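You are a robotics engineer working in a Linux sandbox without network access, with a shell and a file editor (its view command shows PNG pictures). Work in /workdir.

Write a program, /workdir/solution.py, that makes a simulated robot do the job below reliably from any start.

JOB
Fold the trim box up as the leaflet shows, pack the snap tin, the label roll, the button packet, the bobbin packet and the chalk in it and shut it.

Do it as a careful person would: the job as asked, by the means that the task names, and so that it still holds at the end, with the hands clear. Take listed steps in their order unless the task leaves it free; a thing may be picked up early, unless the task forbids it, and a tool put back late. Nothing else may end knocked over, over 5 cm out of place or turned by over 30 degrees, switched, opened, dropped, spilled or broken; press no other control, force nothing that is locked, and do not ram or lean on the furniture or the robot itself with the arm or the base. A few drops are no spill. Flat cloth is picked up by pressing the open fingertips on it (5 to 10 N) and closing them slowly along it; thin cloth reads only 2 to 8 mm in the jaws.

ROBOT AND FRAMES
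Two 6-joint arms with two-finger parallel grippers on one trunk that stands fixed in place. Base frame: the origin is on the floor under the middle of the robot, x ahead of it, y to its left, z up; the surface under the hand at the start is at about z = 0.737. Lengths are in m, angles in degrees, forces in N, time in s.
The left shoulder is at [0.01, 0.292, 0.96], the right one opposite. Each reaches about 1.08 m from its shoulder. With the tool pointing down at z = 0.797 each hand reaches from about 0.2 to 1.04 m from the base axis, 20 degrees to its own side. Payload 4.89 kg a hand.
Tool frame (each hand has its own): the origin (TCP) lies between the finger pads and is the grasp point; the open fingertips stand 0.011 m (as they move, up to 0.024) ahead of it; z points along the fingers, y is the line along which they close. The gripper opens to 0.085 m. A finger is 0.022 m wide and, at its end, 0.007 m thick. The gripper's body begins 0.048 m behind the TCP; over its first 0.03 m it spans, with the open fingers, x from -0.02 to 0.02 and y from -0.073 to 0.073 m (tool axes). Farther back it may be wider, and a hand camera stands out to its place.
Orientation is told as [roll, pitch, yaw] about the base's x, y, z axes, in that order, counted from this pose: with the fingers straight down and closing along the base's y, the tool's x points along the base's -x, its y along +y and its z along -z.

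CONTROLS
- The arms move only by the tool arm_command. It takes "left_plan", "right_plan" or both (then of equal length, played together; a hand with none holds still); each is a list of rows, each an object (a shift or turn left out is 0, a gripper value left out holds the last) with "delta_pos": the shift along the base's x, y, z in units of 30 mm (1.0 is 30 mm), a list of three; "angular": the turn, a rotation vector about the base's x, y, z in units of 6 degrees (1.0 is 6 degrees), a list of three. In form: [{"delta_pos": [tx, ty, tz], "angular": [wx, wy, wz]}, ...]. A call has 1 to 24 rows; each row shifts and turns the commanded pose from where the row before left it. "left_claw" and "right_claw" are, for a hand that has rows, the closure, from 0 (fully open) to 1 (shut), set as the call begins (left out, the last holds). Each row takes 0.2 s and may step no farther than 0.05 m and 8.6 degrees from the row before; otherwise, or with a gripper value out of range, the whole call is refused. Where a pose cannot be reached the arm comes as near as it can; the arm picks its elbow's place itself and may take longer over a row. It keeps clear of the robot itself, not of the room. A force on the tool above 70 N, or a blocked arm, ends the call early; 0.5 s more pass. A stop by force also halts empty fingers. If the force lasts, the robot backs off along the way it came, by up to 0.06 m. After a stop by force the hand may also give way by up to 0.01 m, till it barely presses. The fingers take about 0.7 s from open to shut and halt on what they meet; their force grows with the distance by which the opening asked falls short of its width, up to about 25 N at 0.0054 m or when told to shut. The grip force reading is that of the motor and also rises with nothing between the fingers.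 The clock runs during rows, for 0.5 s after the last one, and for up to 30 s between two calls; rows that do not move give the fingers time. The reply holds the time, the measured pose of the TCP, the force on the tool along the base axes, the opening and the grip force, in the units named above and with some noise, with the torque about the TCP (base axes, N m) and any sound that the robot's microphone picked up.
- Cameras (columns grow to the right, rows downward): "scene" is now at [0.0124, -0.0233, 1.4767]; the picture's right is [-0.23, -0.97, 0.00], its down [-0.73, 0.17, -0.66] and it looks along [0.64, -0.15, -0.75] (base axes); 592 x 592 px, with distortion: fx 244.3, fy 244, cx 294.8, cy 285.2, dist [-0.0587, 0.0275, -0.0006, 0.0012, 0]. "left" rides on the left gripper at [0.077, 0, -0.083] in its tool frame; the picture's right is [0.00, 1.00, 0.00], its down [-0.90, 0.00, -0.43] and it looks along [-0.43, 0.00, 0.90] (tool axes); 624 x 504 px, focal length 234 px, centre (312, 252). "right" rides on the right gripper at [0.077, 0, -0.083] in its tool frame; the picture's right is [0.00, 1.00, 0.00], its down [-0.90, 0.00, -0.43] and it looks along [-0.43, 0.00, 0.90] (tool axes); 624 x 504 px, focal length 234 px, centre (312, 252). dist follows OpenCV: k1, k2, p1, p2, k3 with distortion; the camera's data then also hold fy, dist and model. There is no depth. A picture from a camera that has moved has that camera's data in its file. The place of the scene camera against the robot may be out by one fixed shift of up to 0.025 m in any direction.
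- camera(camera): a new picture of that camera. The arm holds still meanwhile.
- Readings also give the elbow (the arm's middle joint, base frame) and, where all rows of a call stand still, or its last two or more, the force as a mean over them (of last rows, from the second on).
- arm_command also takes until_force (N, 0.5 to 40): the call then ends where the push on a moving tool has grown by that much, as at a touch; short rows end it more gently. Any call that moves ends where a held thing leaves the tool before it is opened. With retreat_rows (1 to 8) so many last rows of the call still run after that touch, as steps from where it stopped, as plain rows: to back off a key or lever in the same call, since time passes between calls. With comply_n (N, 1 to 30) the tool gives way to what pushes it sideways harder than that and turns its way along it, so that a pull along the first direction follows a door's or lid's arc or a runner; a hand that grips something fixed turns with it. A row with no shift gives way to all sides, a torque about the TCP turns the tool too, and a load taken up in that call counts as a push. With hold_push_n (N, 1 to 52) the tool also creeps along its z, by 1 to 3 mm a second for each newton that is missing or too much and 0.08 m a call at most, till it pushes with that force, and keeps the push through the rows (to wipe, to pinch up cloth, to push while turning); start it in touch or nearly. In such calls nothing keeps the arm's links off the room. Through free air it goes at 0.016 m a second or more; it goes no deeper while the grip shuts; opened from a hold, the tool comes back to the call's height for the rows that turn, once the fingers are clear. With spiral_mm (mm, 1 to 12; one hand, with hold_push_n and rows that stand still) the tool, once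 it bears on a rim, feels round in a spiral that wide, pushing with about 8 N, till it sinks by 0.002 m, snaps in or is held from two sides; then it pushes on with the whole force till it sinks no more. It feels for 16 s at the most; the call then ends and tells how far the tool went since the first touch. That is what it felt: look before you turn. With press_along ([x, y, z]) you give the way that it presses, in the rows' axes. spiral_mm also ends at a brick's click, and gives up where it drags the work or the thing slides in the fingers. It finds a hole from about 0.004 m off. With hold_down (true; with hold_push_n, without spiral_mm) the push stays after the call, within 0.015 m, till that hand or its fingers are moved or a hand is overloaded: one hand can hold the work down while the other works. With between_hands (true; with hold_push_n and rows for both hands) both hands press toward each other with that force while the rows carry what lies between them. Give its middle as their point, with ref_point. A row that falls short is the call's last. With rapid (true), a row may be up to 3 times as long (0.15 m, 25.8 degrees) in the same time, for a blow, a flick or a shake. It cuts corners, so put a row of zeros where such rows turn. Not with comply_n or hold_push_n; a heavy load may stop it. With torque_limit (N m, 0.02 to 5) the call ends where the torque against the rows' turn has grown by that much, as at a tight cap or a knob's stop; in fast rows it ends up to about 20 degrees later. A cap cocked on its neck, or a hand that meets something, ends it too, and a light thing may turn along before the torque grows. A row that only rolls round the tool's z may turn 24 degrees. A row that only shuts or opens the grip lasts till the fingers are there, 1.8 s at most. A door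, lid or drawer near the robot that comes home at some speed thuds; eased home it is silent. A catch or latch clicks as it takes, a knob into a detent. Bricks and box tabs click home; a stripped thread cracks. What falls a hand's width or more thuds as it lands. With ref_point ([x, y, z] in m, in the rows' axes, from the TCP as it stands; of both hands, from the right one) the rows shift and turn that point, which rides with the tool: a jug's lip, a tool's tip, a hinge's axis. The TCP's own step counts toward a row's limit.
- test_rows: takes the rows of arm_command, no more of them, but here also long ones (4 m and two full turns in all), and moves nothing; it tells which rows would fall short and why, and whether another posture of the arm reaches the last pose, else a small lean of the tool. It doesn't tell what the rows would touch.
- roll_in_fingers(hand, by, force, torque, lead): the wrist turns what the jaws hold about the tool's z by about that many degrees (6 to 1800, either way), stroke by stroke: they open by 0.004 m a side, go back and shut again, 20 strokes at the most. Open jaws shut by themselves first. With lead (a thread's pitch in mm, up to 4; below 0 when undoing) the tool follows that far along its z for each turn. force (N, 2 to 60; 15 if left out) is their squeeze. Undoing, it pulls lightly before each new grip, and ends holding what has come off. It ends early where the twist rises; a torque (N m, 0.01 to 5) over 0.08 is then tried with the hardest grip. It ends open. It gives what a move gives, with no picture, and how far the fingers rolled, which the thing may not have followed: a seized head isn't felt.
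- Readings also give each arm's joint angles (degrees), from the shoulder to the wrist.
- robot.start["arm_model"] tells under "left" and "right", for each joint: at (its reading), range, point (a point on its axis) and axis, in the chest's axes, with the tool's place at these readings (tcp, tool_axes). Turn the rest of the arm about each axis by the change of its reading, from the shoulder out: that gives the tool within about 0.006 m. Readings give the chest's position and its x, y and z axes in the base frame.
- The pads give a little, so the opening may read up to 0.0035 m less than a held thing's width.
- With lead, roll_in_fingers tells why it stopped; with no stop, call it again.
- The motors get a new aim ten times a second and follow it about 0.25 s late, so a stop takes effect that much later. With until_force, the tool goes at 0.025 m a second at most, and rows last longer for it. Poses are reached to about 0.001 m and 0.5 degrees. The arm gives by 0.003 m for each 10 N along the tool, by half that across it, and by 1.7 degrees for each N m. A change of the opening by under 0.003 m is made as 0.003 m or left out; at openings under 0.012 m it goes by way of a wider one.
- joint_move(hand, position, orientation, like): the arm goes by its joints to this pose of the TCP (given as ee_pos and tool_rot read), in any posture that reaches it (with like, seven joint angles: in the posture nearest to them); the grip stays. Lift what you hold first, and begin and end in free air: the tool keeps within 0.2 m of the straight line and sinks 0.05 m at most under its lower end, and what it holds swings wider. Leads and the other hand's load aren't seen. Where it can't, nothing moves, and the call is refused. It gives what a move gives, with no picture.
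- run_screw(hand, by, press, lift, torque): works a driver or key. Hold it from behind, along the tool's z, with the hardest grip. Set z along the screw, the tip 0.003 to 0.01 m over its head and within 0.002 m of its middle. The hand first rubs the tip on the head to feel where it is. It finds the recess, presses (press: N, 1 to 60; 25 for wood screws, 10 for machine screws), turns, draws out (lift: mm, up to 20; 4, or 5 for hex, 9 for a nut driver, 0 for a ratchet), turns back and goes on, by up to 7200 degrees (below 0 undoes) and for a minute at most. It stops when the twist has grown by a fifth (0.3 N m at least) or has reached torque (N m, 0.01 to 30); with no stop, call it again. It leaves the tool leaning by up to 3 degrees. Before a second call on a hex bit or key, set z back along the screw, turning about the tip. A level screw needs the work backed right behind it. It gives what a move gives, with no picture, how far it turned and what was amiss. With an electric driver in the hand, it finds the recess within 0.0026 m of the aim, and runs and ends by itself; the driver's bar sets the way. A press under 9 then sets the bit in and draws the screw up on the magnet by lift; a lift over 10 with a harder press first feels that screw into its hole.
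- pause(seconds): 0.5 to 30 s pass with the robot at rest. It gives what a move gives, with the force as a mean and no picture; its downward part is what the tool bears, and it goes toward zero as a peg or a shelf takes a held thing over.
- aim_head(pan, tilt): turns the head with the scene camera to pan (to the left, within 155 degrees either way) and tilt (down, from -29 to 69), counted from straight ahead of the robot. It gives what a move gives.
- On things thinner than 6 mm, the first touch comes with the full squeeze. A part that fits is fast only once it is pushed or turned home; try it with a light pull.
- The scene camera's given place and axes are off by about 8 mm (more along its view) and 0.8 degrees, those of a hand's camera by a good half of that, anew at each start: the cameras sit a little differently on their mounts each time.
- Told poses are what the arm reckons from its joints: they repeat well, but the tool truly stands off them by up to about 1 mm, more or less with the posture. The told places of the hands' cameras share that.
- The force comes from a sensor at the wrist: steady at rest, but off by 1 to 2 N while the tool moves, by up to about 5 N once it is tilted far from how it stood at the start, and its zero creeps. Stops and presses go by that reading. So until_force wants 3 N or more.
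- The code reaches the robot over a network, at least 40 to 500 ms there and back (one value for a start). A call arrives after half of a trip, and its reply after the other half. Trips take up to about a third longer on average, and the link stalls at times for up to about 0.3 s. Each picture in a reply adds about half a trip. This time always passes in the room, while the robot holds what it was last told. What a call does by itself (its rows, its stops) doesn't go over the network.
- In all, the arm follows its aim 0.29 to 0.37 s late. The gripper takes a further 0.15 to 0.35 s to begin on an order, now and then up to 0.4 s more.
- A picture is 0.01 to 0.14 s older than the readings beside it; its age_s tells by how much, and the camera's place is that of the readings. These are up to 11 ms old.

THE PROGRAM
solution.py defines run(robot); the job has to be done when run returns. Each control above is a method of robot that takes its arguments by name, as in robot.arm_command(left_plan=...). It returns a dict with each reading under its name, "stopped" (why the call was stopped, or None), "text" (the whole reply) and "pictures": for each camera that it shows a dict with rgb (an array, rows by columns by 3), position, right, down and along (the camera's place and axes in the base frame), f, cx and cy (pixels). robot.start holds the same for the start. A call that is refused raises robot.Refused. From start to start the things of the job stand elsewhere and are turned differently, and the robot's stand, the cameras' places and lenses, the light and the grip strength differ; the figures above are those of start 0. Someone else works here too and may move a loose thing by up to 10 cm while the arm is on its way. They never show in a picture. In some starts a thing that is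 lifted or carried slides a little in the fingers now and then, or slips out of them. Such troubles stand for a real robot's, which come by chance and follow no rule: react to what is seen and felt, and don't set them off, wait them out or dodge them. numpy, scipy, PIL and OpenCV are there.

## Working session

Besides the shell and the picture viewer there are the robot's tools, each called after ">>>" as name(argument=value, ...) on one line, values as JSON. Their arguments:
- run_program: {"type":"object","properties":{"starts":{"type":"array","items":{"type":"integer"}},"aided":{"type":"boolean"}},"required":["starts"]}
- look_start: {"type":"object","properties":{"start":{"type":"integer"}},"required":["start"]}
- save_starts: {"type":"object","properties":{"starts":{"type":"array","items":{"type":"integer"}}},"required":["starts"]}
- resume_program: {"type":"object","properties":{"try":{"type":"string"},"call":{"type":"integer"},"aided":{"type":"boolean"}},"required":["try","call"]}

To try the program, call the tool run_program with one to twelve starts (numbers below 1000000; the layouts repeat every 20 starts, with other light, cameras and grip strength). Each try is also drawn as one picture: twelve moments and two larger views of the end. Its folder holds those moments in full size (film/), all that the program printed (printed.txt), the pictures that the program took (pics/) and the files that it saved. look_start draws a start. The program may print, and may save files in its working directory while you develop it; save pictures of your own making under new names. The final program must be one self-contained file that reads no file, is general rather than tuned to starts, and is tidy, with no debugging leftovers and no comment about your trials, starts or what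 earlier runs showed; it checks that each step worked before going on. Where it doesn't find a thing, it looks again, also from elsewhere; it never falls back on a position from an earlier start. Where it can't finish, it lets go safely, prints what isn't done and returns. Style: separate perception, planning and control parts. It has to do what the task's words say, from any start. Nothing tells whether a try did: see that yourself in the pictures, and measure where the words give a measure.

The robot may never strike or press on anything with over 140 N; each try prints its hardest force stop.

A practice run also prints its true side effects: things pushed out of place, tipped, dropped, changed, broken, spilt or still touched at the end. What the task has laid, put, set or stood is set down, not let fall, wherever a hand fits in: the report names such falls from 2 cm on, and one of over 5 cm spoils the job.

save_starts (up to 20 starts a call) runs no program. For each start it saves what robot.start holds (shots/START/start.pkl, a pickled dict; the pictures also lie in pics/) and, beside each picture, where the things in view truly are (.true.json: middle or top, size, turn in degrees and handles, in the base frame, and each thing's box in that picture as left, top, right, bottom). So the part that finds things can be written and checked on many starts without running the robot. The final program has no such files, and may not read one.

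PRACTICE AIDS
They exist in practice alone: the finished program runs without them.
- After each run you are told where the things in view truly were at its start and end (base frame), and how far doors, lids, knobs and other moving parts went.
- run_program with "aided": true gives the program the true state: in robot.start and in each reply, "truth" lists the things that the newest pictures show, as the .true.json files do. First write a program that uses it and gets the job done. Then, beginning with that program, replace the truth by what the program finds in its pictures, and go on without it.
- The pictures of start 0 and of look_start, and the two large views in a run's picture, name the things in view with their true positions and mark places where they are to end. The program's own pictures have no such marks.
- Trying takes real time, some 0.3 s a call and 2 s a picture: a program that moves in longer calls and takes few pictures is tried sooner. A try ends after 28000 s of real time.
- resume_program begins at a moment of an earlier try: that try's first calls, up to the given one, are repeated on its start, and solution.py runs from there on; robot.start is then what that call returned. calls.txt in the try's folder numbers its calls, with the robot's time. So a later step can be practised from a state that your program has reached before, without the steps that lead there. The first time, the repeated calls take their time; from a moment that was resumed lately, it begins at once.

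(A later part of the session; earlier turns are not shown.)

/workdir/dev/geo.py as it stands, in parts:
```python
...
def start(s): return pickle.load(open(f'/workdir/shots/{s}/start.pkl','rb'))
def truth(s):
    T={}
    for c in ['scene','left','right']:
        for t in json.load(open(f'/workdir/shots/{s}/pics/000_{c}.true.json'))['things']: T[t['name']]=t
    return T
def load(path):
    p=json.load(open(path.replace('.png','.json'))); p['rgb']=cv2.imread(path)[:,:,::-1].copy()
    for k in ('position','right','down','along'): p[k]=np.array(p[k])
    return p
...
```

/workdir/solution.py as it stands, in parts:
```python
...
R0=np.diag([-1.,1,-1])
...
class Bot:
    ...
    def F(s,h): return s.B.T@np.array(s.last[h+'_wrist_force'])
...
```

View /workdir/pics/leaf.png

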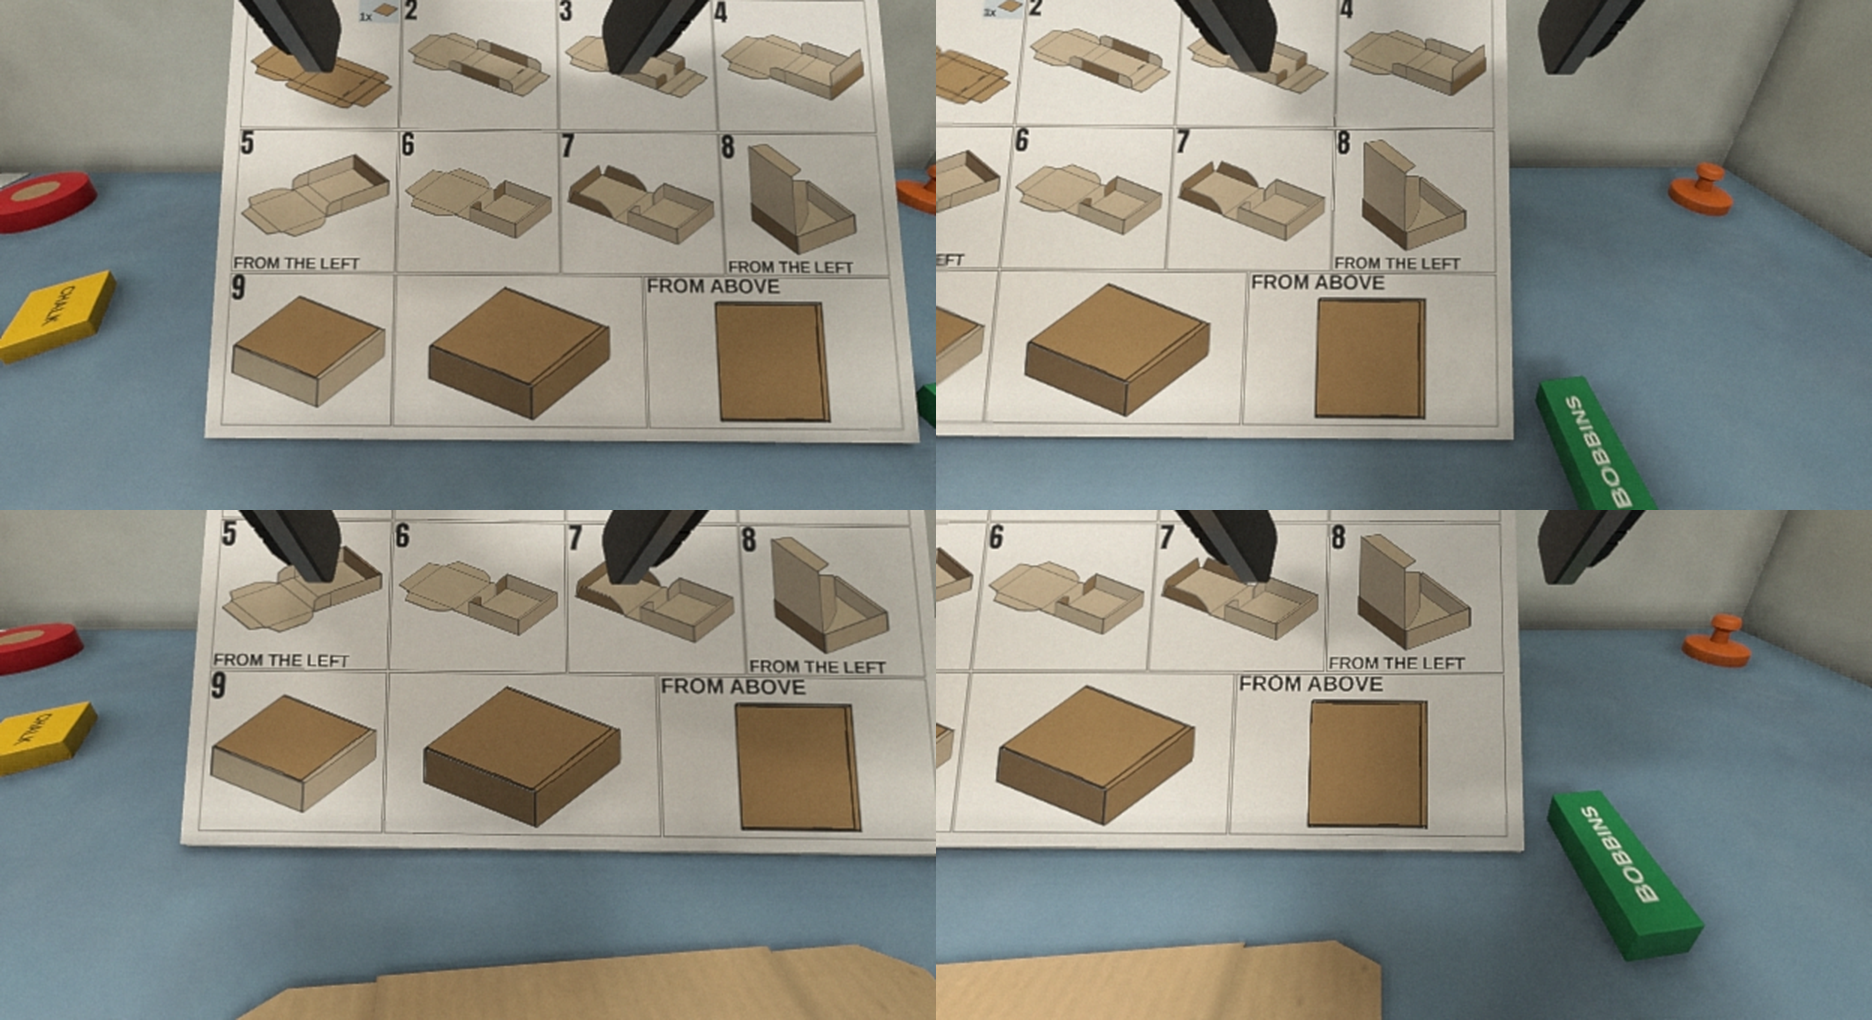

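View /workdir/pics/rect.png

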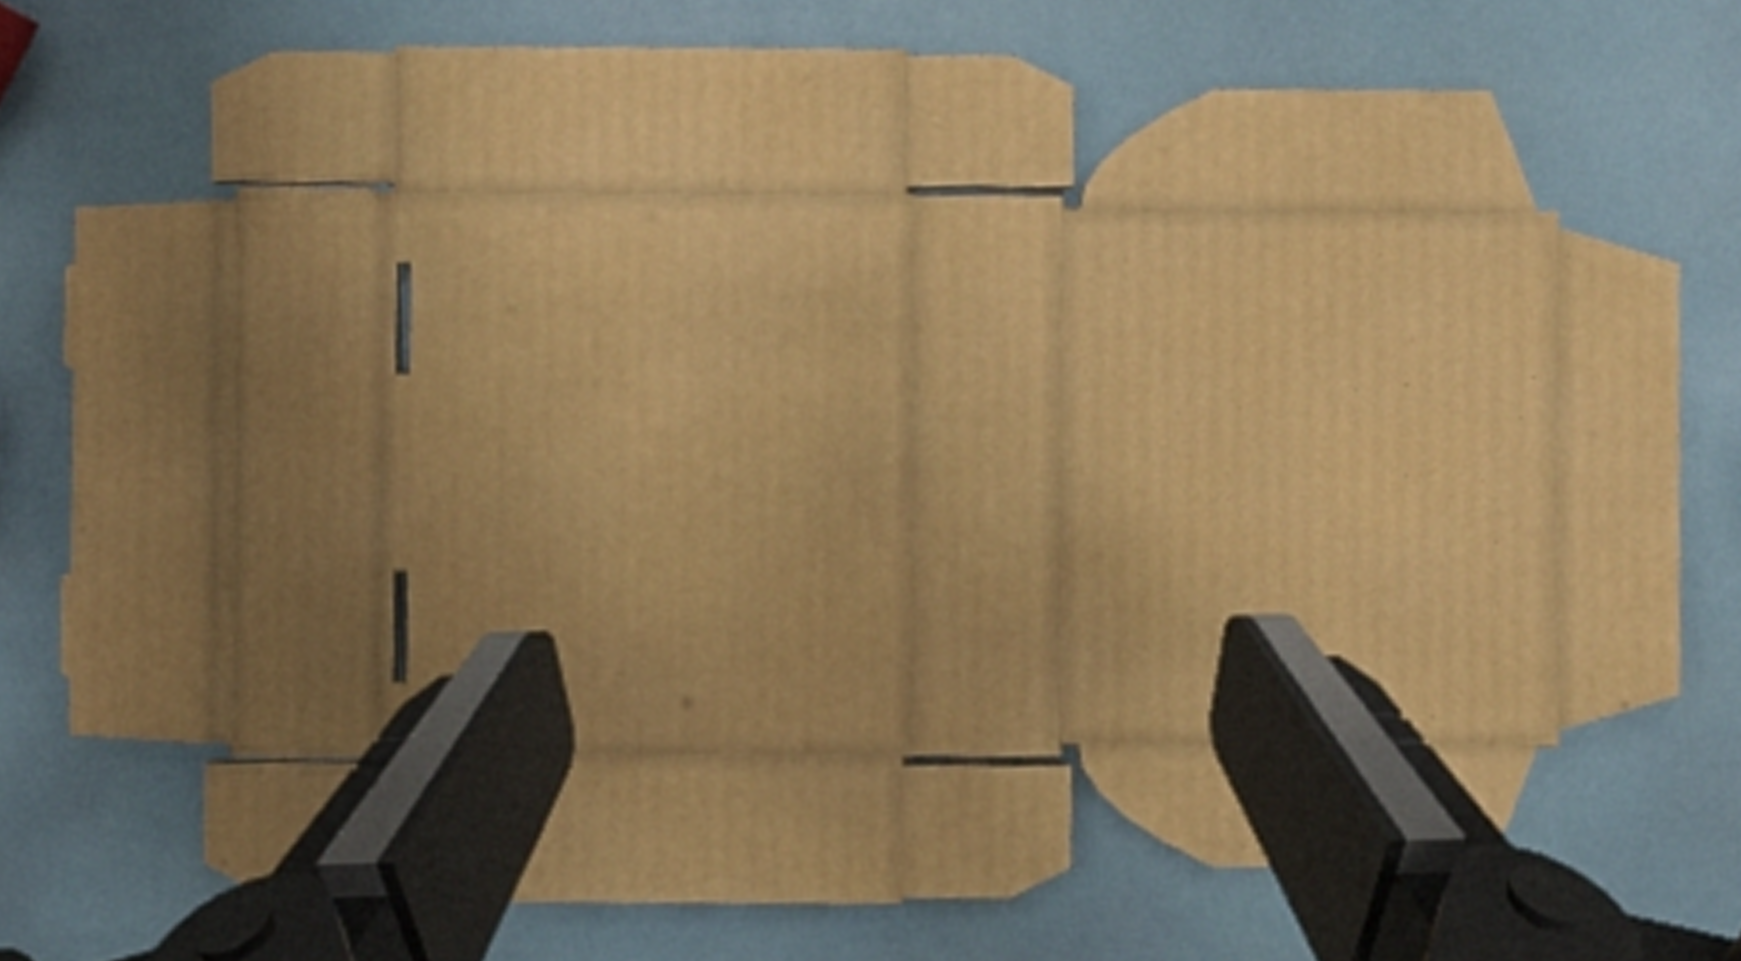

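View /workdir/pics/grip.png

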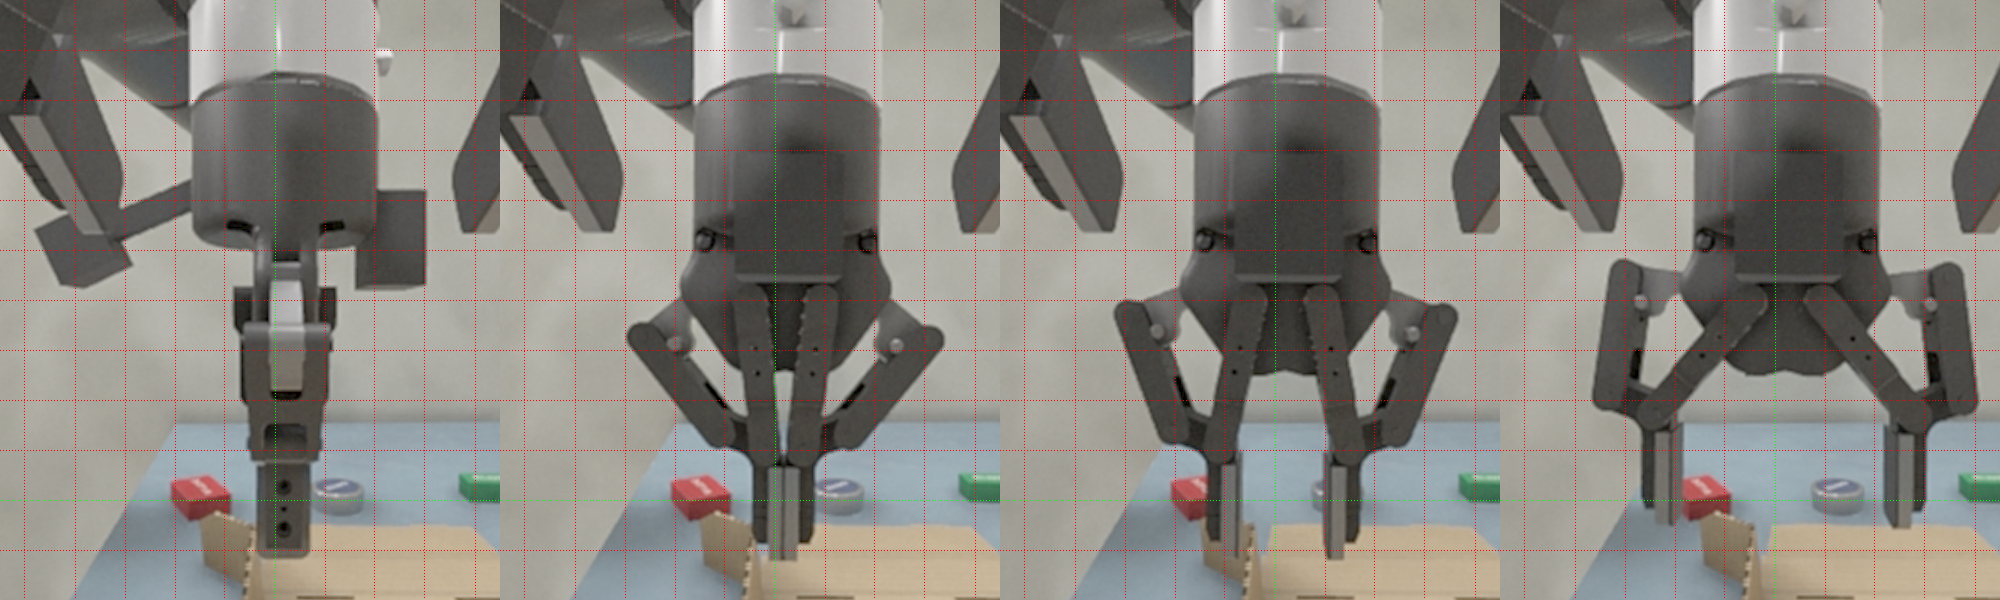

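```bash
cd /workdir && grep -l "s=16[0-9]" runs/*/log.txt runs/*/printed.txt; grep -h -B6 -A6 "s=162" runs/*/log.txt runs/*/printed.txt | cut -c1-200 | head -40; cat runs/014_start19/log.txt | cut -c1-120 | head -70
```

```text
runs/012_start19/log.txt
17 a165 T=25.6 r p[-62.7 -20.5  24.2] F[-12.9   0.5  22.1] w0.0  ls=148.8 lfe=-31.4 lbe=-31.3 box[-1.   0.   1.4] y0 t0
18    at90 T=0.9 r p[-99.6 -20.9  45.2] F[-0.7 -1.3  3.9] w0.0  ls=93.2 lfe=-20.1 lbe=-20.1 box[-1.   0.   1.4] y0 t0
19    back  ls=77.1 lfe=-19.9 lbe=-20.1 box[-1.   0.   1.4] y0 t0
20 a178 T=27.6 r p[-59.2 -20.5  16.7] F[-10.6   0.5  25.6] w0.0  ls=161.3 lfe=-78.5 lbe=-78.5 box[-1.   0.   1.4] y0 t0
21    at90 T=0.3 r p[-99.8 -20.8  45.3] F[-0.1 -0.4  2.9] w0.0  ls=93.6 lfe=-37.6 lbe=-37.6 box[-1.   0.   1.4] y0 t0
22    back  ls=82.4 lfe=-37.5 lbe=-37.6 box[-1.   0.   1.4] y0 t0
23 a186 T=41.5 r p[-59.4 -20.6  16.2] F[-14.8  -0.4  38.8] w0.0  ls=162 lfe=-78.9 lbe=-78.9 box[-1.   0.   1.4] y0 t0
24    at90 T=0.3 r p[-99.8 -20.9  45.1] F[-0.1  0.9  3.1] w0.0  ls=93.8 lfe=-40.6 lbe=-40.6 box[-1.   0.   1.4] y0 t0
25    back  ls=82.8 lfe=-40.6 lbe=-40.6 box[-1.   0.   1.4] y0 t0
26 a186 T=40.1 r p[-59.6 -21.   15.7] F[-14.8   0.   37.4] w0.0  ls=162 lfe=-78.9 lbe=-78.9 box[-1.   0.   1.4] y0 t0
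26 waited T=40.6 r p[-59.5 -21.   15.7] F[-14.6  -0.3  37.9] w0.0  ls=162 lfe=-78.9 lbe=-78.9 box[-1.   0.   1.4] y0 t0
27    at90 T=0.4 r p[-100.   -21.    45.4] F[-0.3 -0.4  2.4] w0.0  ls=93.2 lfe=-45.1 lbe=-45.2 box[-1.   0.   1.4] y0 t0
28    back  ls=83.4 lfe=-45.1 lbe=-45.2 box[-1.   0.   1.4] y0 t0
28 waited T=0.6 r p[-124.9  -20.8   34. ] F[-0.6  0.1  0.3] w0.0  ls=83.4 lfe=-45.1 lbe=-45.2 box[-1.  -1.   1.4] y0 t0
30 pic  ls=83.4 lfe=-45.1 lbe=-45.2 box[-1.  -1.   1.4] y0 t0
   STOP 31 stopped in row 3 (left hand): the held thing left the tool; the commanded pose is now the measured one
[0.5507, -0.1004, 0.8594] [0.1, -0.2, 0.1] 0.0
3 hold l p[-24.8  19.5   7.1] F[-10.9   6.   48.8] w0.0  box[0.  0.  1.4] y-2 t0
frame 0.6254 -0.1302 -1.77
trial right side (11, 0, 0) 8.5 z0 0.2 ang 0.0
  a0 th=2.6 N=22.0 T=0.9 dz=1.0 r=47.4 shift=-1 w=0.0
  a5 th=8.1 N=19.6 T=2.9 dz=1.0 r=47.0 shift=-1 w=0.0
  a10 th=12.2 N=19.8 T=4.6 dz=1.0 r=48.1 shift=0 w=0.0
  a13 th=15.2 N=19.8 T=5.7 dz=0.9 r=48.1 shift=0 w=0.0
  a16 th=18.3 N=19.4 T=5.4 dz=1.2 r=48.1 shift=0 w=0.0
  a19 th=3.1 N=0.6 T=-0.1 dz=12.5 r=39.8 shift=0 w=0.0
  rest 3.1
frame 0.6254 -0.1306 -2.25
trial right side (11, 0, 0) 5 z0 0.0 ang 3.1
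  a0 th=4.6 N=13.3 T=0.1 dz=-2.3 r=47.5 shift=-1 w=0.0
  a5 th=10.4 N=12.8 T=2.7 dz=-2.4 r=47.3 shift=-1 w=0.0
  a10 th=14.5 N=11.7 T=3.8 dz=-2.3 r=47.1 shift=-1 w=0.0
  a6 th=11.5 N=7.3 T=1.9 dz=-2.6 r=47.3 shift=-1 w=0.0
  a4 th=8.3 N=3.3 T=0.7 dz=-2.7 r=47.1 shift=-1 w=0.0
  a4 th=5.4 N=-0.3 T=0.4 dz=-0.7 r=49.3 shift=-1 w=0.0
  rest 5.4
frame 0.6256 -0.1312 -2.42
trial right side (11, 0, 0) 6 z0 0.1 ang 5.4
  a0 th=6.7 N=15.1 T=2.0 dz=-3.7 r=47.4 shift=-0 w=0.0
  a5 th=12.4 N=13.0 T=4.0 dz=-3.9 r=47.3 shift=-0 w=0.0
  a10 th=16.8 N=11.7 T=5.2 dz=-3.9 r=47.2 shift=-0 w=0.0
  a13 th=19.4 N=10.8 T=6.0 dz=-3.9 r=47.0 shift=-0 w=0.0
  a16 th=22.9 N=10.2 T=6.2 dz=-3.8 r=46.9 shift=-0 w=0.0
  a19 th=26.6 N=9.2 T=6.1 dz=-3.8 r=46.7 shift=-0 w=0.0
  a22 th=29.5 N=8.1 T=5.7 dz=-3.9 r=46.6 shift=-0 w=0.0
  a26 th=32.9 N=7.7 T=5.9 dz=-3.9 r=46.3 shift=-0 w=0.0
  a30 th=37.0 N=7.6 T=5.5 dz=-3.8 r=46.3 shift=-0 w=0.0
  a40 th=46.2 N=7.0 T=5.2 dz=-3.8 r=45.9 shift=-0 w=0.0
  a50 th=56.1 N=5.4 T=5.1 dz=-3.6 r=45.7 shift=-0 w=0.0
  rest 24.6
frame 0.6262 -0.1317 -2.54
trial left side (0, -7, 0) 5 z0 0.5 ang 0.0
  a0 th=-0.0 N=4.8 T=-7.5 dz=2.3 r=43.6 shift=-0 w=0.0
  a5 th=0.0 N=0.5 T=0.2 dz=4.5 r=42.7 shift=-0 w=0.0
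  a10 th=0.0 N=-0.2 T=0.6 dz=9.2 r=43.2 shift=-0 w=0.0
  rest 0.0
frame 0.6266 -0.1316 -2.84
trial left side (0, -7, 0) 7 z0 0.7 ang 0.0
  a0 th=-0.0 N=4.6 T=-7.9 dz=3.0 r=42.4 shift=0 w=0.0
  a5 th=0.0 N=0.6 T=0.1 dz=4.4 r=40.7 shift=0 w=0.0
  a10 th=0.0 N=-0.3 T=0.4 dz=8.9 r=41.1 shift=0 w=0.0
  rest 0.0
frame 0.6265 -0.1321 -2.96
trial left side (0, -7, 0) 9 z0 0.6 ang 0.0
  a0 th=-0.0 N=15.8 T=-5.6 dz=0.7 r=45.3 shift=1 w=0.0
  a5 th=2.9 N=13.1 T=1.4 dz=0.8 r=45.2 shift=1 w=0.0
  a10 th=7.5 N=13.0 T=2.6 dz=0.8 r=45.0 shift=1 w=0.0
  a13 th=10.1 N=12.7 T=3.9 dz=0.5 r=45.8 shift=2 w=0.0
  a16 th=12.8 N=12.7 T=4.2 dz=0.6 r=45.5 shift=2 w=0.0
  a19 th=16.0 N=11.6 T=4.8 dz=0.6 r=45.4 shift=2 w=0.0
  a22 th=18.1 N=11.5 T=5.3 dz=0.7 r=45.2 shift=2 w=0.0
  a26 th=21.9 N=12.7 T=4.8 dz=0.6 r=44.9 shift=2 w=0.0
  a30 th=25.1 N=12.9 T=5.1 dz=0.6 r=45.7 shift=3 w=0.0
  a40 th=35.9 N=12.7 T=4.6 dz=0.3 r=45.8 shift=3 w=0.0
  a50 th=44.7 N=15.7 T=4.7 dz=-0.0 r=45.7 shift=3 w=0.0
  rest 17.9
70 end l p[-22.   19.7   7.1] F[ 2.   1.1 45.1] w0.0  ls=17.9 rs=24.6 box[3.5 0.2 1.4] y-3 t0
76 hold r p[ 50.2 150.    6.7] F[-13.3  -4.7  46.4] w0.0  rs=24.6 ls=17.9 box[2.5 0.2 1.4] y-3 t0
frame 0.6294 -0.1317 -2.52
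trial left lid wing (0, -42.5, 0) 9 z0 -0.1 ang 0.0
  a0 th=-0.0 N=16.2 T=-5.1 dz=-0.8 r=37.4 shift=3 w=85.6
  a5 th=1.9 N=13.6 T=1.5 dz=-0.3 r=36.4 shift=3 w=85.6
  a10 th=5.7 N=13.7 T=2.7 dz=-0.4 r=36.1 shift=3 w=85.6
  a13 th=8.7 N=13.3 T=3.4 dz=-0.1 r=35.9 shift=3 w=85.6
  a16 th=11.1 N=14.7 T=3.8 dz=0.1 r=36.6 shift=4 w=85.6
  a19 th=13.1 N=14.7 T=4.6 dz=-0.1 r=36.6 shift=4 w=85.6
  a22 th=16.0 N=13.9 T=5.5 dz=0.1 r=36.6 shift=4 w=85.6
```

```bash
cd /workdir && cat > /tmp/a.py <<'E'
import sys; sys.path.insert(0,'dev')
from geo import *
for s in range(20):
    T=truth(s); b=T['trim box']
    print(s,b['centre'],b['yaw'],' '.join('%s(%.2f,%.2f)'%(n[:3],*T[n]['centre'][:2]) for n in T if not n.startswith('trim')))
E
python3 /tmp/a.py
```

```text
0 [0.723, -0.139, 0.738] -12.0 sna(0.54,-0.26) lab(0.61,0.23) but(0.54,-0.42) bob(0.62,-0.54) cha(0.88,0.25)
1 [0.811, -0.01, 0.743] 6.0 sna(0.79,-0.30) lab(0.88,0.44) but(0.90,-0.27) bob(0.99,-0.32) cha(0.94,0.34)
2 [0.584, -0.109, 0.751] -20.0 sna(0.49,-0.38) lab(0.67,0.36) but(0.41,-0.34) bob(0.79,-0.35) cha(0.90,0.28)
3 [0.746, 0.084, 0.745] 16.0 sna(0.66,-0.22) lab(0.99,0.49) but(0.74,-0.27) bob(0.88,-0.20) cha(0.77,0.52)
4 [0.799, -0.03, 0.741] 21.0 sna(0.86,-0.30) lab(0.91,0.30) but(0.65,-0.34) bob(0.70,-0.43) cha(0.92,0.43)
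5 [0.683, 0.009, 0.739] 9.0 sna(0.65,-0.26) lab(0.55,0.38) but(0.55,-0.21) bob(0.83,-0.31) cha(0.79,0.46)
6 [0.706, 0.001, 0.742] -20.0 sna(0.78,-0.38) lab(0.57,0.17) but(0.55,-0.22) bob(0.68,-0.28) cha(0.76,0.41)
7 [0.639, 0.173, 0.737] -155.0 sna(0.96,-0.14) lab(0.52,0.43) but(0.87,-0.20) bob(0.73,-0.33) cha(0.66,0.47)
8 [0.692, -0.073, 0.745] 12.0 sna(0.88,-0.32) lab(0.73,0.37) but(0.76,-0.33) bob(0.67,-0.47) cha(0.86,0.20)
9 [0.76, -0.044, 0.747] -23.0 sna(0.69,-0.34) lab(0.65,0.43) but(0.79,-0.44) bob(0.90,-0.37) cha(0.66,0.31)
10 [0.623, 0.198, 0.74] 174.0 sna(0.84,-0.23) lab(0.61,0.54) but(0.76,-0.26) bob(0.53,-0.21) cha(0.49,0.43)
11 [0.683, 0.035, 0.734] 22.0 sna(0.59,-0.34) lab(0.87,0.35) but(0.62,-0.25) bob(0.75,-0.28) cha(0.66,0.40)
12 [0.657, -0.057, 0.741] -28.0 sna(0.54,-0.40) lab(0.47,0.04) but(0.67,-0.46) bob(0.82,-0.27) cha(0.93,0.23)
13 [0.837, 0.064, 0.734] 180.0 sna(0.71,-0.38) lab(0.78,0.36) but(0.84,-0.38) bob(0.62,-0.47) cha(0.67,0.26)
14 [0.738, -0.031, 0.742] -24.0 sna(0.75,-0.35) lab(0.94,0.42) but(0.64,-0.31) bob(0.84,-0.40) cha(0.69,0.35)
15 [0.746, 0.106, 0.737] 172.0 sna(1.06,-0.32) lab(0.70,0.38) but(0.89,-0.28) bob(0.97,-0.13) cha(0.97,0.02)
16 [0.692, 0.083, 0.751] -12.0 sna(0.67,-0.20) lab(0.51,0.30) but(0.65,-0.32) bob(0.91,-0.12) cha(0.74,0.50)
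17 [0.684, -0.089, 0.75] 7.0 sna(0.70,-0.35) lab(0.58,0.41) but(0.87,-0.43) bob(0.87,0.03) cha(0.71,0.32)
18 [0.705, -0.021, 0.738] 1.0 sna(0.63,-0.32) lab(0.78,0.40) but(0.92,-0.46) bob(0.69,-0.47) cha(0.97,0.29)
19 [0.625, -0.13, 0.751] -2.0 sna(0.61,-0.37) lab(0.63,0.27) but(0.47,-0.36) bob(0.78,-0.39) cha(0.93,0.22)
```

View /workdir/pics/sheet0.png

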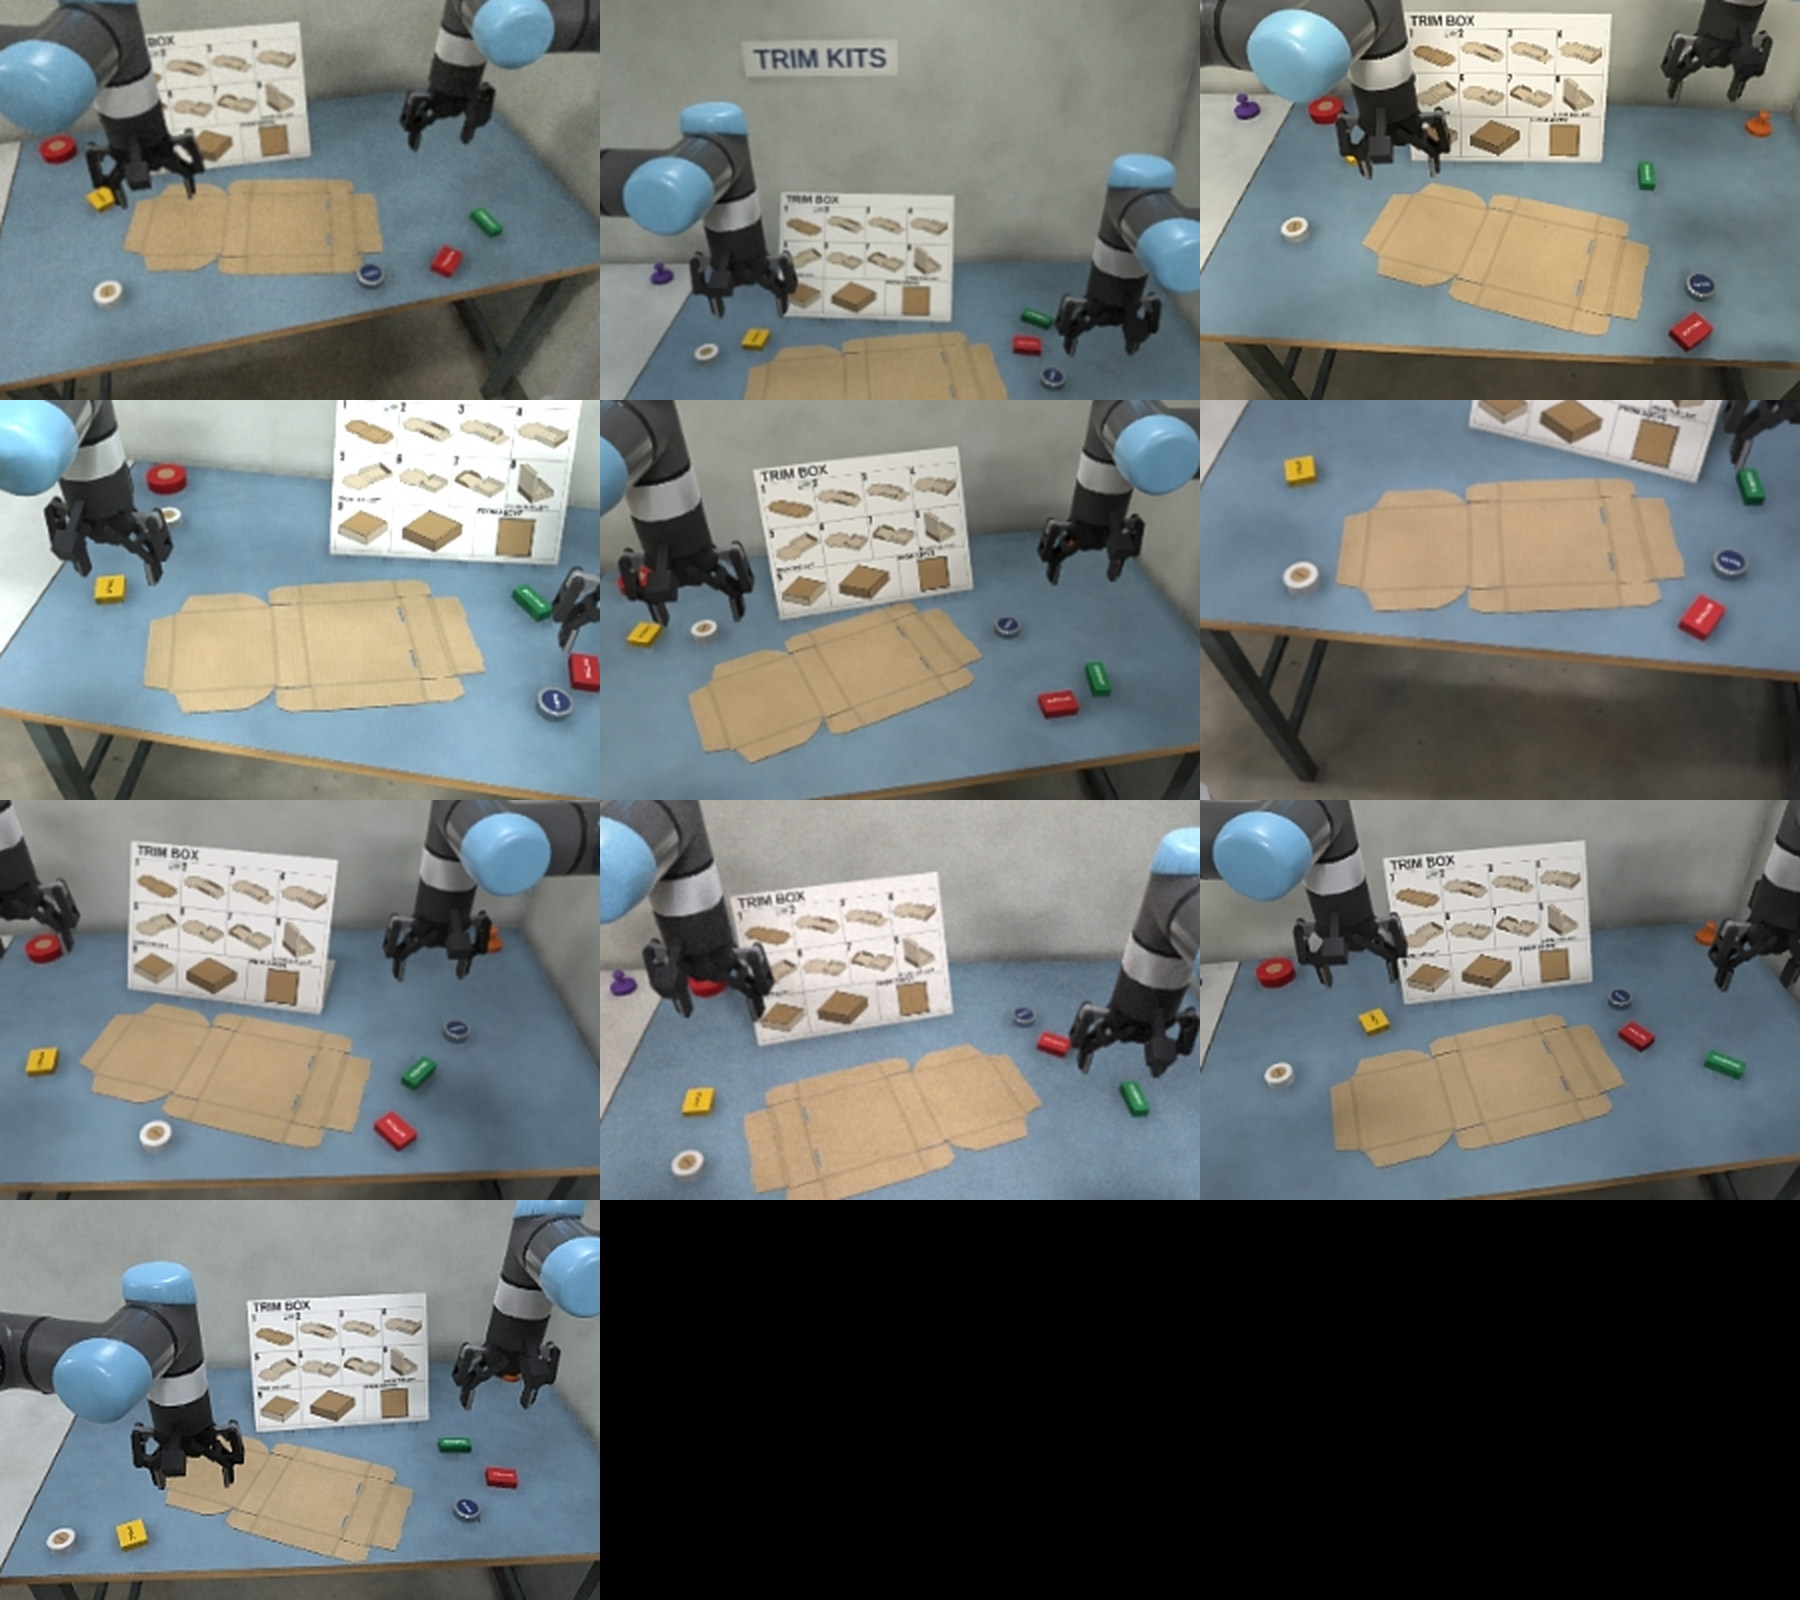

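```bash
cd /workdir && python3 - <<'E'
import pickle
s=pickle.load(open('shots/19/start.pkl','rb'))
print(s.keys()); print(s['arm_model']['left']); print(s['left_joint angles'] if 'left_joint angles' in s else None)
E
cat > dev/lib2.py <<'E'
import numpy as np, pickle, json, time
from scipy.spatial.transform import Rotation as Rot
np.set_printoptions(precision=1,suppress=True,linewidth=200)
LOG=open('log.txt','w')
def log(*a): print(*a,file=LOG,flush=True)
DOWN=np.diag([-1.,1,-1]); R0=DOWN
X,Y,Z=np.eye(3)
def V(*a): return np.array(a,float)
def rx(a): return Rot.from_euler('x',a,degrees=True).as_matrix()
def ry(a): return Rot.from_euler('y',a,degrees=True).as_matrix()
def rz(a): return Rot.from_euler('z',a,degrees=True).as_matrix()
def sind(a): return np.sin(np.radians(a))
def cosd(a): return np.cos(np.radians(a))
def tipof(w): return np.sqrt(57.5**2-(w/2-5.5)**2)-33.0
class Arm:
    def __init__(s,model,chest):
        s.use=[i for i,a in enumerate(model['axis']) if np.any(a)]
        s.at=np.radians(model['at'])[s.use]; s.range=np.radians(model['range'])[s.use]
        s.point=np.array(model['point'])[s.use]+chest; s.axis=np.array(model['axis'])[s.use]; s.axis/=np.linalg.norm(s.axis,axis=1)[:,None]
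        s.tcp=np.array(model['tcp'])+chest; s.R=np.array(model['tool_axes']).T
    def fk(s,q):
        R=np.eye(3); t=np.zeros(3); P=[];A=[]
        for Ri,p,a in zip(Rot.from_rotvec(s.axis*(q-s.at)[:,None]).as_matrix(),s.point,s.axis):
            P.append(R@p+t);A.append(R@a); t=t+R@(p-Ri@p); R=R@Ri
        return R@s.tcp+t,R@s.R,np.array(P),np.array(A)
    def give(s,q):
        p,R,P,A=s.fk(q); z=R[:,2]; J=np.cross(A,p+.024*z-P).T
        return .284*J[:,:3]@J[:,:3].T+.857*J[:,3:]@J[:,3:].T+.194*np.eye(3)+.114*np.outer(z,z)
class Hand:
    def __init__(s,rig,name):
        s.rig=rig; s.name=name; s.arm=Arm(rig.model[name],V(0,0,.96))
        s.w=s.width(); s.sync()
    def rd(s,k): return np.array(s.rig.last[s.name+'_'+k])
    def width(s): return float(s.rd('gripper_width'))*1000
    def raw(s): return s.rd('ee_pos')*1000,Rot.from_euler('xyz',s.rd('tool_rot'),degrees=True).as_matrix()@DOWN
    def sync(s): s.cmd=s.raw()
    def q(s): return np.radians(s.rd('joint angles'))[s.arm.use]
    def toB(s,p,R):
        g=s.rig; return g.B.T@(p+R[:,2]*tipof(s.w)-g.O),g.B.T@R@g.M
    def toW(s,p,R):
        g=s.rig; R=g.B@R@g.M; return g.O+g.B@p-R[:,2]*tipof(s.w),R
    @property
    def p(s): return s.toB(*s.raw())[0]
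    @property
    def aim(s): return s.toB(*s.cmd)[0]
    @property
    def R(s): return s.toB(*s.cmd)[1]
    @property
    def f(s): return -s.rig.B.T@s.rd('wrist_force')
    def give(s,f): B=s.rig.B; return B.T@s.arm.give(s.q())@B@np.array(f,float)
    def go(s,*way,w=None,**kw): return s.rig.move({s:list(way)},w={} if w is None else {s:w},**kw)
    def grip(s,w,n=4):
        s.w=w; return s.go(*[s.aim]*n,w=w)
class Rig:
    def __init__(s,robot,model):
        s.r=robot; s.last=robot.start; s.n=0; s.model=model
        s.frame((0,0),0,0)
        s.left,s.right=Hand(s,'left'),Hand(s,'right')
    def frame(s,c,yaw,z):
        s.O=V(c[0],c[1],z); m=1 if cosd(yaw)>0 else -1; s.m=m; s.yaw=yaw
        s.B=rz(yaw)@np.diag([m,1.,1]); s.M=np.diag([1.,m,1])
    def move(s,ways,w={},step=40,ang=8,**kw):
        for h in w: h.w=w[h]
        P={h:[h.cmd] for h in ways}; cur={h:(h.aim,h.R) for h in ways}
        for i in range(max(map(len,ways.values()))):
            n=1; seg={}
            for h,way in ways.items():
                g=way[min(i,len(way)-1)]; p,R=g if isinstance(g,tuple) else (g,cur[h][1]); p=np.array(p,float)
                rv=Rot.from_matrix(R@cur[h][1].T).as_rotvec(degrees=True)
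                n=int(max(n,np.ceil(np.linalg.norm(p-cur[h][0])/step-1e-6),np.ceil(np.linalg.norm(rv)/ang-1e-6)))
                seg[h]=(cur[h],p,rv); cur[h]=(p,R)
            for h,((p0,Ra),p,rv) in seg.items():
                for k in range(1,n+1):
                    P[h].append(h.toW(p0+(p-p0)*k/n,Rot.from_rotvec(rv*k/n,degrees=True).as_matrix()@Ra))
        N=len(next(iter(P.values())))-1
        for a in range(0,N,24):
            arg={}
            for h in P:
                q=P[h][a:a+25]
                arg[h.name+'_plan']=[{'delta_pos':((v[0]-u[0])/30).tolist(),'angular':(Rot.from_matrix(v[1]@u[1].T).as_rotvec(degrees=True)/6).tolist()} for u,v in zip(q,q[1:])]
                if h in w and a==0: arg[h.name+'_claw']=float(np.clip(1-w[h]/85,0,1))
                h.cmd=q[-1]
            s.last=s.r.arm_command(**arg,**kw); s.n+=1
            extra={k:v for k,v in s.last.items() if not k.startswith(('left','right','chest','head','truth','pictures','text','time_s','stopped'))}
            if extra: log('   extra',s.n,extra)
            if s.last['stopped']:
                log('   STOP',s.n,s.last['stopped'][:200])
                for h in P: h.sync()
                return False
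        return True
    # ---- aids
    def T(s): return {t['name']:t for t in s.last.get('truth',[])}
    def pic(s,c):
        c=getattr(c,'name',c)
        r=s.r.camera(camera=c); s.n+=1
        if 'truth' in r: s.last['truth']=r['truth']
        return r['pictures'][c]
    def angles(s):
        T=s.T(); o=''
        for n,t in T.items():
            if 'moves' in t and abs(t['now'])>=0.5: o+=' %s=%g'%(''.join(w[0] for w in n.split()[2:]),t['now'])
        if 'trim box' in T:
            b=T['trim box']; o+=' box%s y%g t%g'%(s.B.T@(np.array(b['centre'])*1000-s.O),b['yaw'],b['tilt'])
        return o
    def say(s,tag,*hs):
        log(s.n,tag,*['%s p%s f%s w%.1f'%(h.name[0],h.p,h.f,h.width()) for h in hs],s.angles())
    def refit(s):
        T=s.T(); b=T['trim box']; c=np.array(b['centre']); yaw=b['yaw']
        piv={'left side':(-91.5,0),'right side':(91.5,0),'front wall':(0,-86.5),'back wall':(0,86.5)}
        if abs(T.get('trim box back wall',{'now':9})['now'])<2:
            piv['lid']=(0,134.5)
            if abs(T.get('trim box lid',{'now':9})['now'])<2: piv.update({'lid flap':(0,297.6),'left lid wing':(-87,216.4),'right lid wing':(87,216.4)})
        A=[(0,0)];Bq=[c[:2]*1000]
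        for n,p in piv.items():
            if 'trim box '+n in T: A.append(p);Bq.append(np.array(T['trim box '+n]['pivot'][:2])*1000)
        A=np.array(A,float);Bq=np.array(Bq)
        if len(A)>2:
            a=(A-A.mean(0))@[1,1j];q=(Bq-Bq.mean(0))@[1,1j]
            yaw=float(np.clip(yaw+np.degrees(np.angle((q*a.conj()).sum()*np.exp(-1j*np.radians(yaw)))),yaw-.5,yaw+.5))
        c2=(Bq-A@rz(yaw)[:2,:2].T).mean(0)
        s.frame(c2,yaw,s.O[2] or (b['foot_top_z'][0]+b['foot_top_z'][1]+c[2])*1000/3-1.5); log('frame %.1f %.1f %.2f z %.1f'%(c2[0],c2[1],yaw,s.O[2]))
        s.F,s.K=(s.right,s.left) if s.m>0 else (s.left,s.right)
MODEL=@MODEL@
class Job(Rig):
    def __init__(s,robot):
        Rig.__init__(s,robot,robot.start.get('arm_model',MODEL))
    def low(s,h,R): return abs(R[2,0])*11+abs(R[2,1])*(7+h.w/2)
    def hold(s,h,xy,R,f=45,z=3,top=90):
        p=V(*xy,z+s.low(h,R))
        h.go((V(*xy,top),R),p+6*Z)
        h.go(p,p+h.give(-f*Z),step=7); s.say('hold',h)
    def unhold(s,h,z=90):
        p=h.p
        if not h.go(p+3*Z,V(p[0],p[1],z),step=30): h.go(V(p[0],p[1],z))
    def lift(s,h,H,u,L,R,N=13,M=260,top=35,clear=70):
        H=V(*H,0);u=V(*u,0)
        P=lambda d,z:H-u*(d+11)+Z*z
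        h.go((P(L+6,clear),R),P(L+6,6)); f0=h.f
        h.go(P(L+6,0),P(L+6,0)+h.give(-7*Z),step=6); z0=h.p[2]; s.say('table',h)
        e=L
        def A(a,n,t=None,lap=0):
            t=min(a/15,1)*M/L if t is None else t
            return P(e-L+L*cosd(a),z0+max(0,L*sind(a)-lap))+h.give((n*cosd(a)+t*sind(a))*u+(t*cosd(a)-n*sind(a))*Z)
        for k in range(4):
            h.go(P(e+4,z0),A(0,0,-2),A(0,N,-2),step=5); e=(H-h.p)@u-11; s.say('edge %.1f'%e,h)
            if (h.f-f0)@u<5: continue
            h.go(A(0,N,-2),A(4,N),A(9,N),A(13,N),A(8,N*.7),A(4,N*.3,0),A(4,-6,0),P(e+3,z0+1)); s.say('stage1',h)
            h.go(A(0,-6,-3),A(0,0,-2),A(0,N,-1),*[A(a,N*min(1,1.6-a/35),lap=2) for a in np.linspace(7,top,6)]); s.say('stage2',h)
            if np.linalg.norm(h.f-f0)>M/L*.7: return True
            h.go(P(e+6,h.p[2]),P(e+6,z0+3))
        return False
    def over(s,h,H,u,L,A,clear=80,back=True):
        H=V(*H,0);u=V(*u,0)
        P=lambda d,z:H-u*(d+11)+Z*z
        C=lambda a,r,t=0:P(r*cosd(a)+1.5*sind(a),1.5+r*sind(a)-1.5*cosd(a))+h.give(t*(sind(a)*u+cosd(a)*Z))
        r=L-11
        way=[P(L*.6,L*.62),P(L*.3,r)]+[C(a,r,300/r) for a in list(range(90,A,15))+[A]]
        h.go(*way,step=12); s.say('over',h)
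        if back: h.go(*[C(a,r) for a in range(A-20,89,-20)],C(90,r)-3*u,P(L*.7,r),P(L*.7,clear),step=20); s.say('rest')
E
python3 - <<'E'
import pickle
s=pickle.load(open('/workdir/shots/19/start.pkl','rb'))
t=open('/workdir/dev/lib2.py').read().replace('@MODEL@',repr(s['arm_model']))
open('/workdir/dev/lib2.py','w').write(t)
E
cat > dev/e4.py <<'E'
def run(robot):
    b=Job(robot); b.pic('scene'); b.refit(); F,K=b.F,b.K
    RK=rx(-25)@rz(-90)@R0
    b.move({K:[(V(0,90,170),RK)],F:[(V(-130,-80,170),R0)]},w={K:0,F:0})
    b.hold(K,(20,20),RK)
    b.pic(F); b.refit()
    if b.lift(F,(-91.5,-10),(1,0),48,R0):
        for A in (133,133,133):
            b.over(F,(-91.5,-10),(1,0),48,A)
            F.go(V(-150,-10,80),V(-150,-10,30))
        F.go(V(-150,-10,100))
    b.unhold(K)
E
cat dev/lib2.py dev/e4.py > solution.py
```

```text
dict_keys(['stopped', 'text', 'time_s', 'left_ee_pos', 'left_tool_rot', 'left_wrist_force', 'left_wrist_torque', 'left_gripper_width', 'left_gripper_force', 'left_joint angles', 'left_elbow', 'right_ee_pos', 'right_tool_rot', 'right_wrist_force', 'right_wrist_torque', 'right_gripper_width', 'right_gripper_force', 'right_joint angles', 'right_elbow', 'chest position', 'chest axes', 'head pan, tilt', 'pictures', 'arm_model'])
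{'at': [17.85, 11.66, 0.0, 98.06, 109.7, 90.01, 17.86], 'range': [[-170.0, 170.0], [-95.0, 112.0], [0.0, 0.0], [2.0, 164.0], [-66.0, 273.0], [-170.0, 170.0], [-175.0, 175.0]], 'point': [[0.06, 0.42, 0.0], [0.0177, 0.2886, 0.0], [0.0177, 0.2886, 0.0], [0.1396, 0.387, 0.4162], [0.4908, 0.2739, 0.284], [0.4519, 0.153, 0.284], [0.5471, 0.1224, 0.184]], 'axis': [[0.0, 0.0, -1.0], [0.3066, 0.9518, 0.0], [0.0, 0.0, 0.0], [0.3066, 0.9518, 0.0], [-0.3066, -0.9518, 0.0], [0.9518, -0.3066, -0.0003], [0.0003, -0.0002, 1.0]], 'slides': [False, False, False, False, False, False, False], 'tcp': [0.547, 0.1224, 0.0419], 'tool_axes': [[-1.0, 0.0, 0.0003], [0.0, 1.0, 0.0002], [-0.0003, 0.0002, -1.0]]}
[17.9, 11.7, 0.0, 98.1, 109.7, 90.0, 17.9]
```

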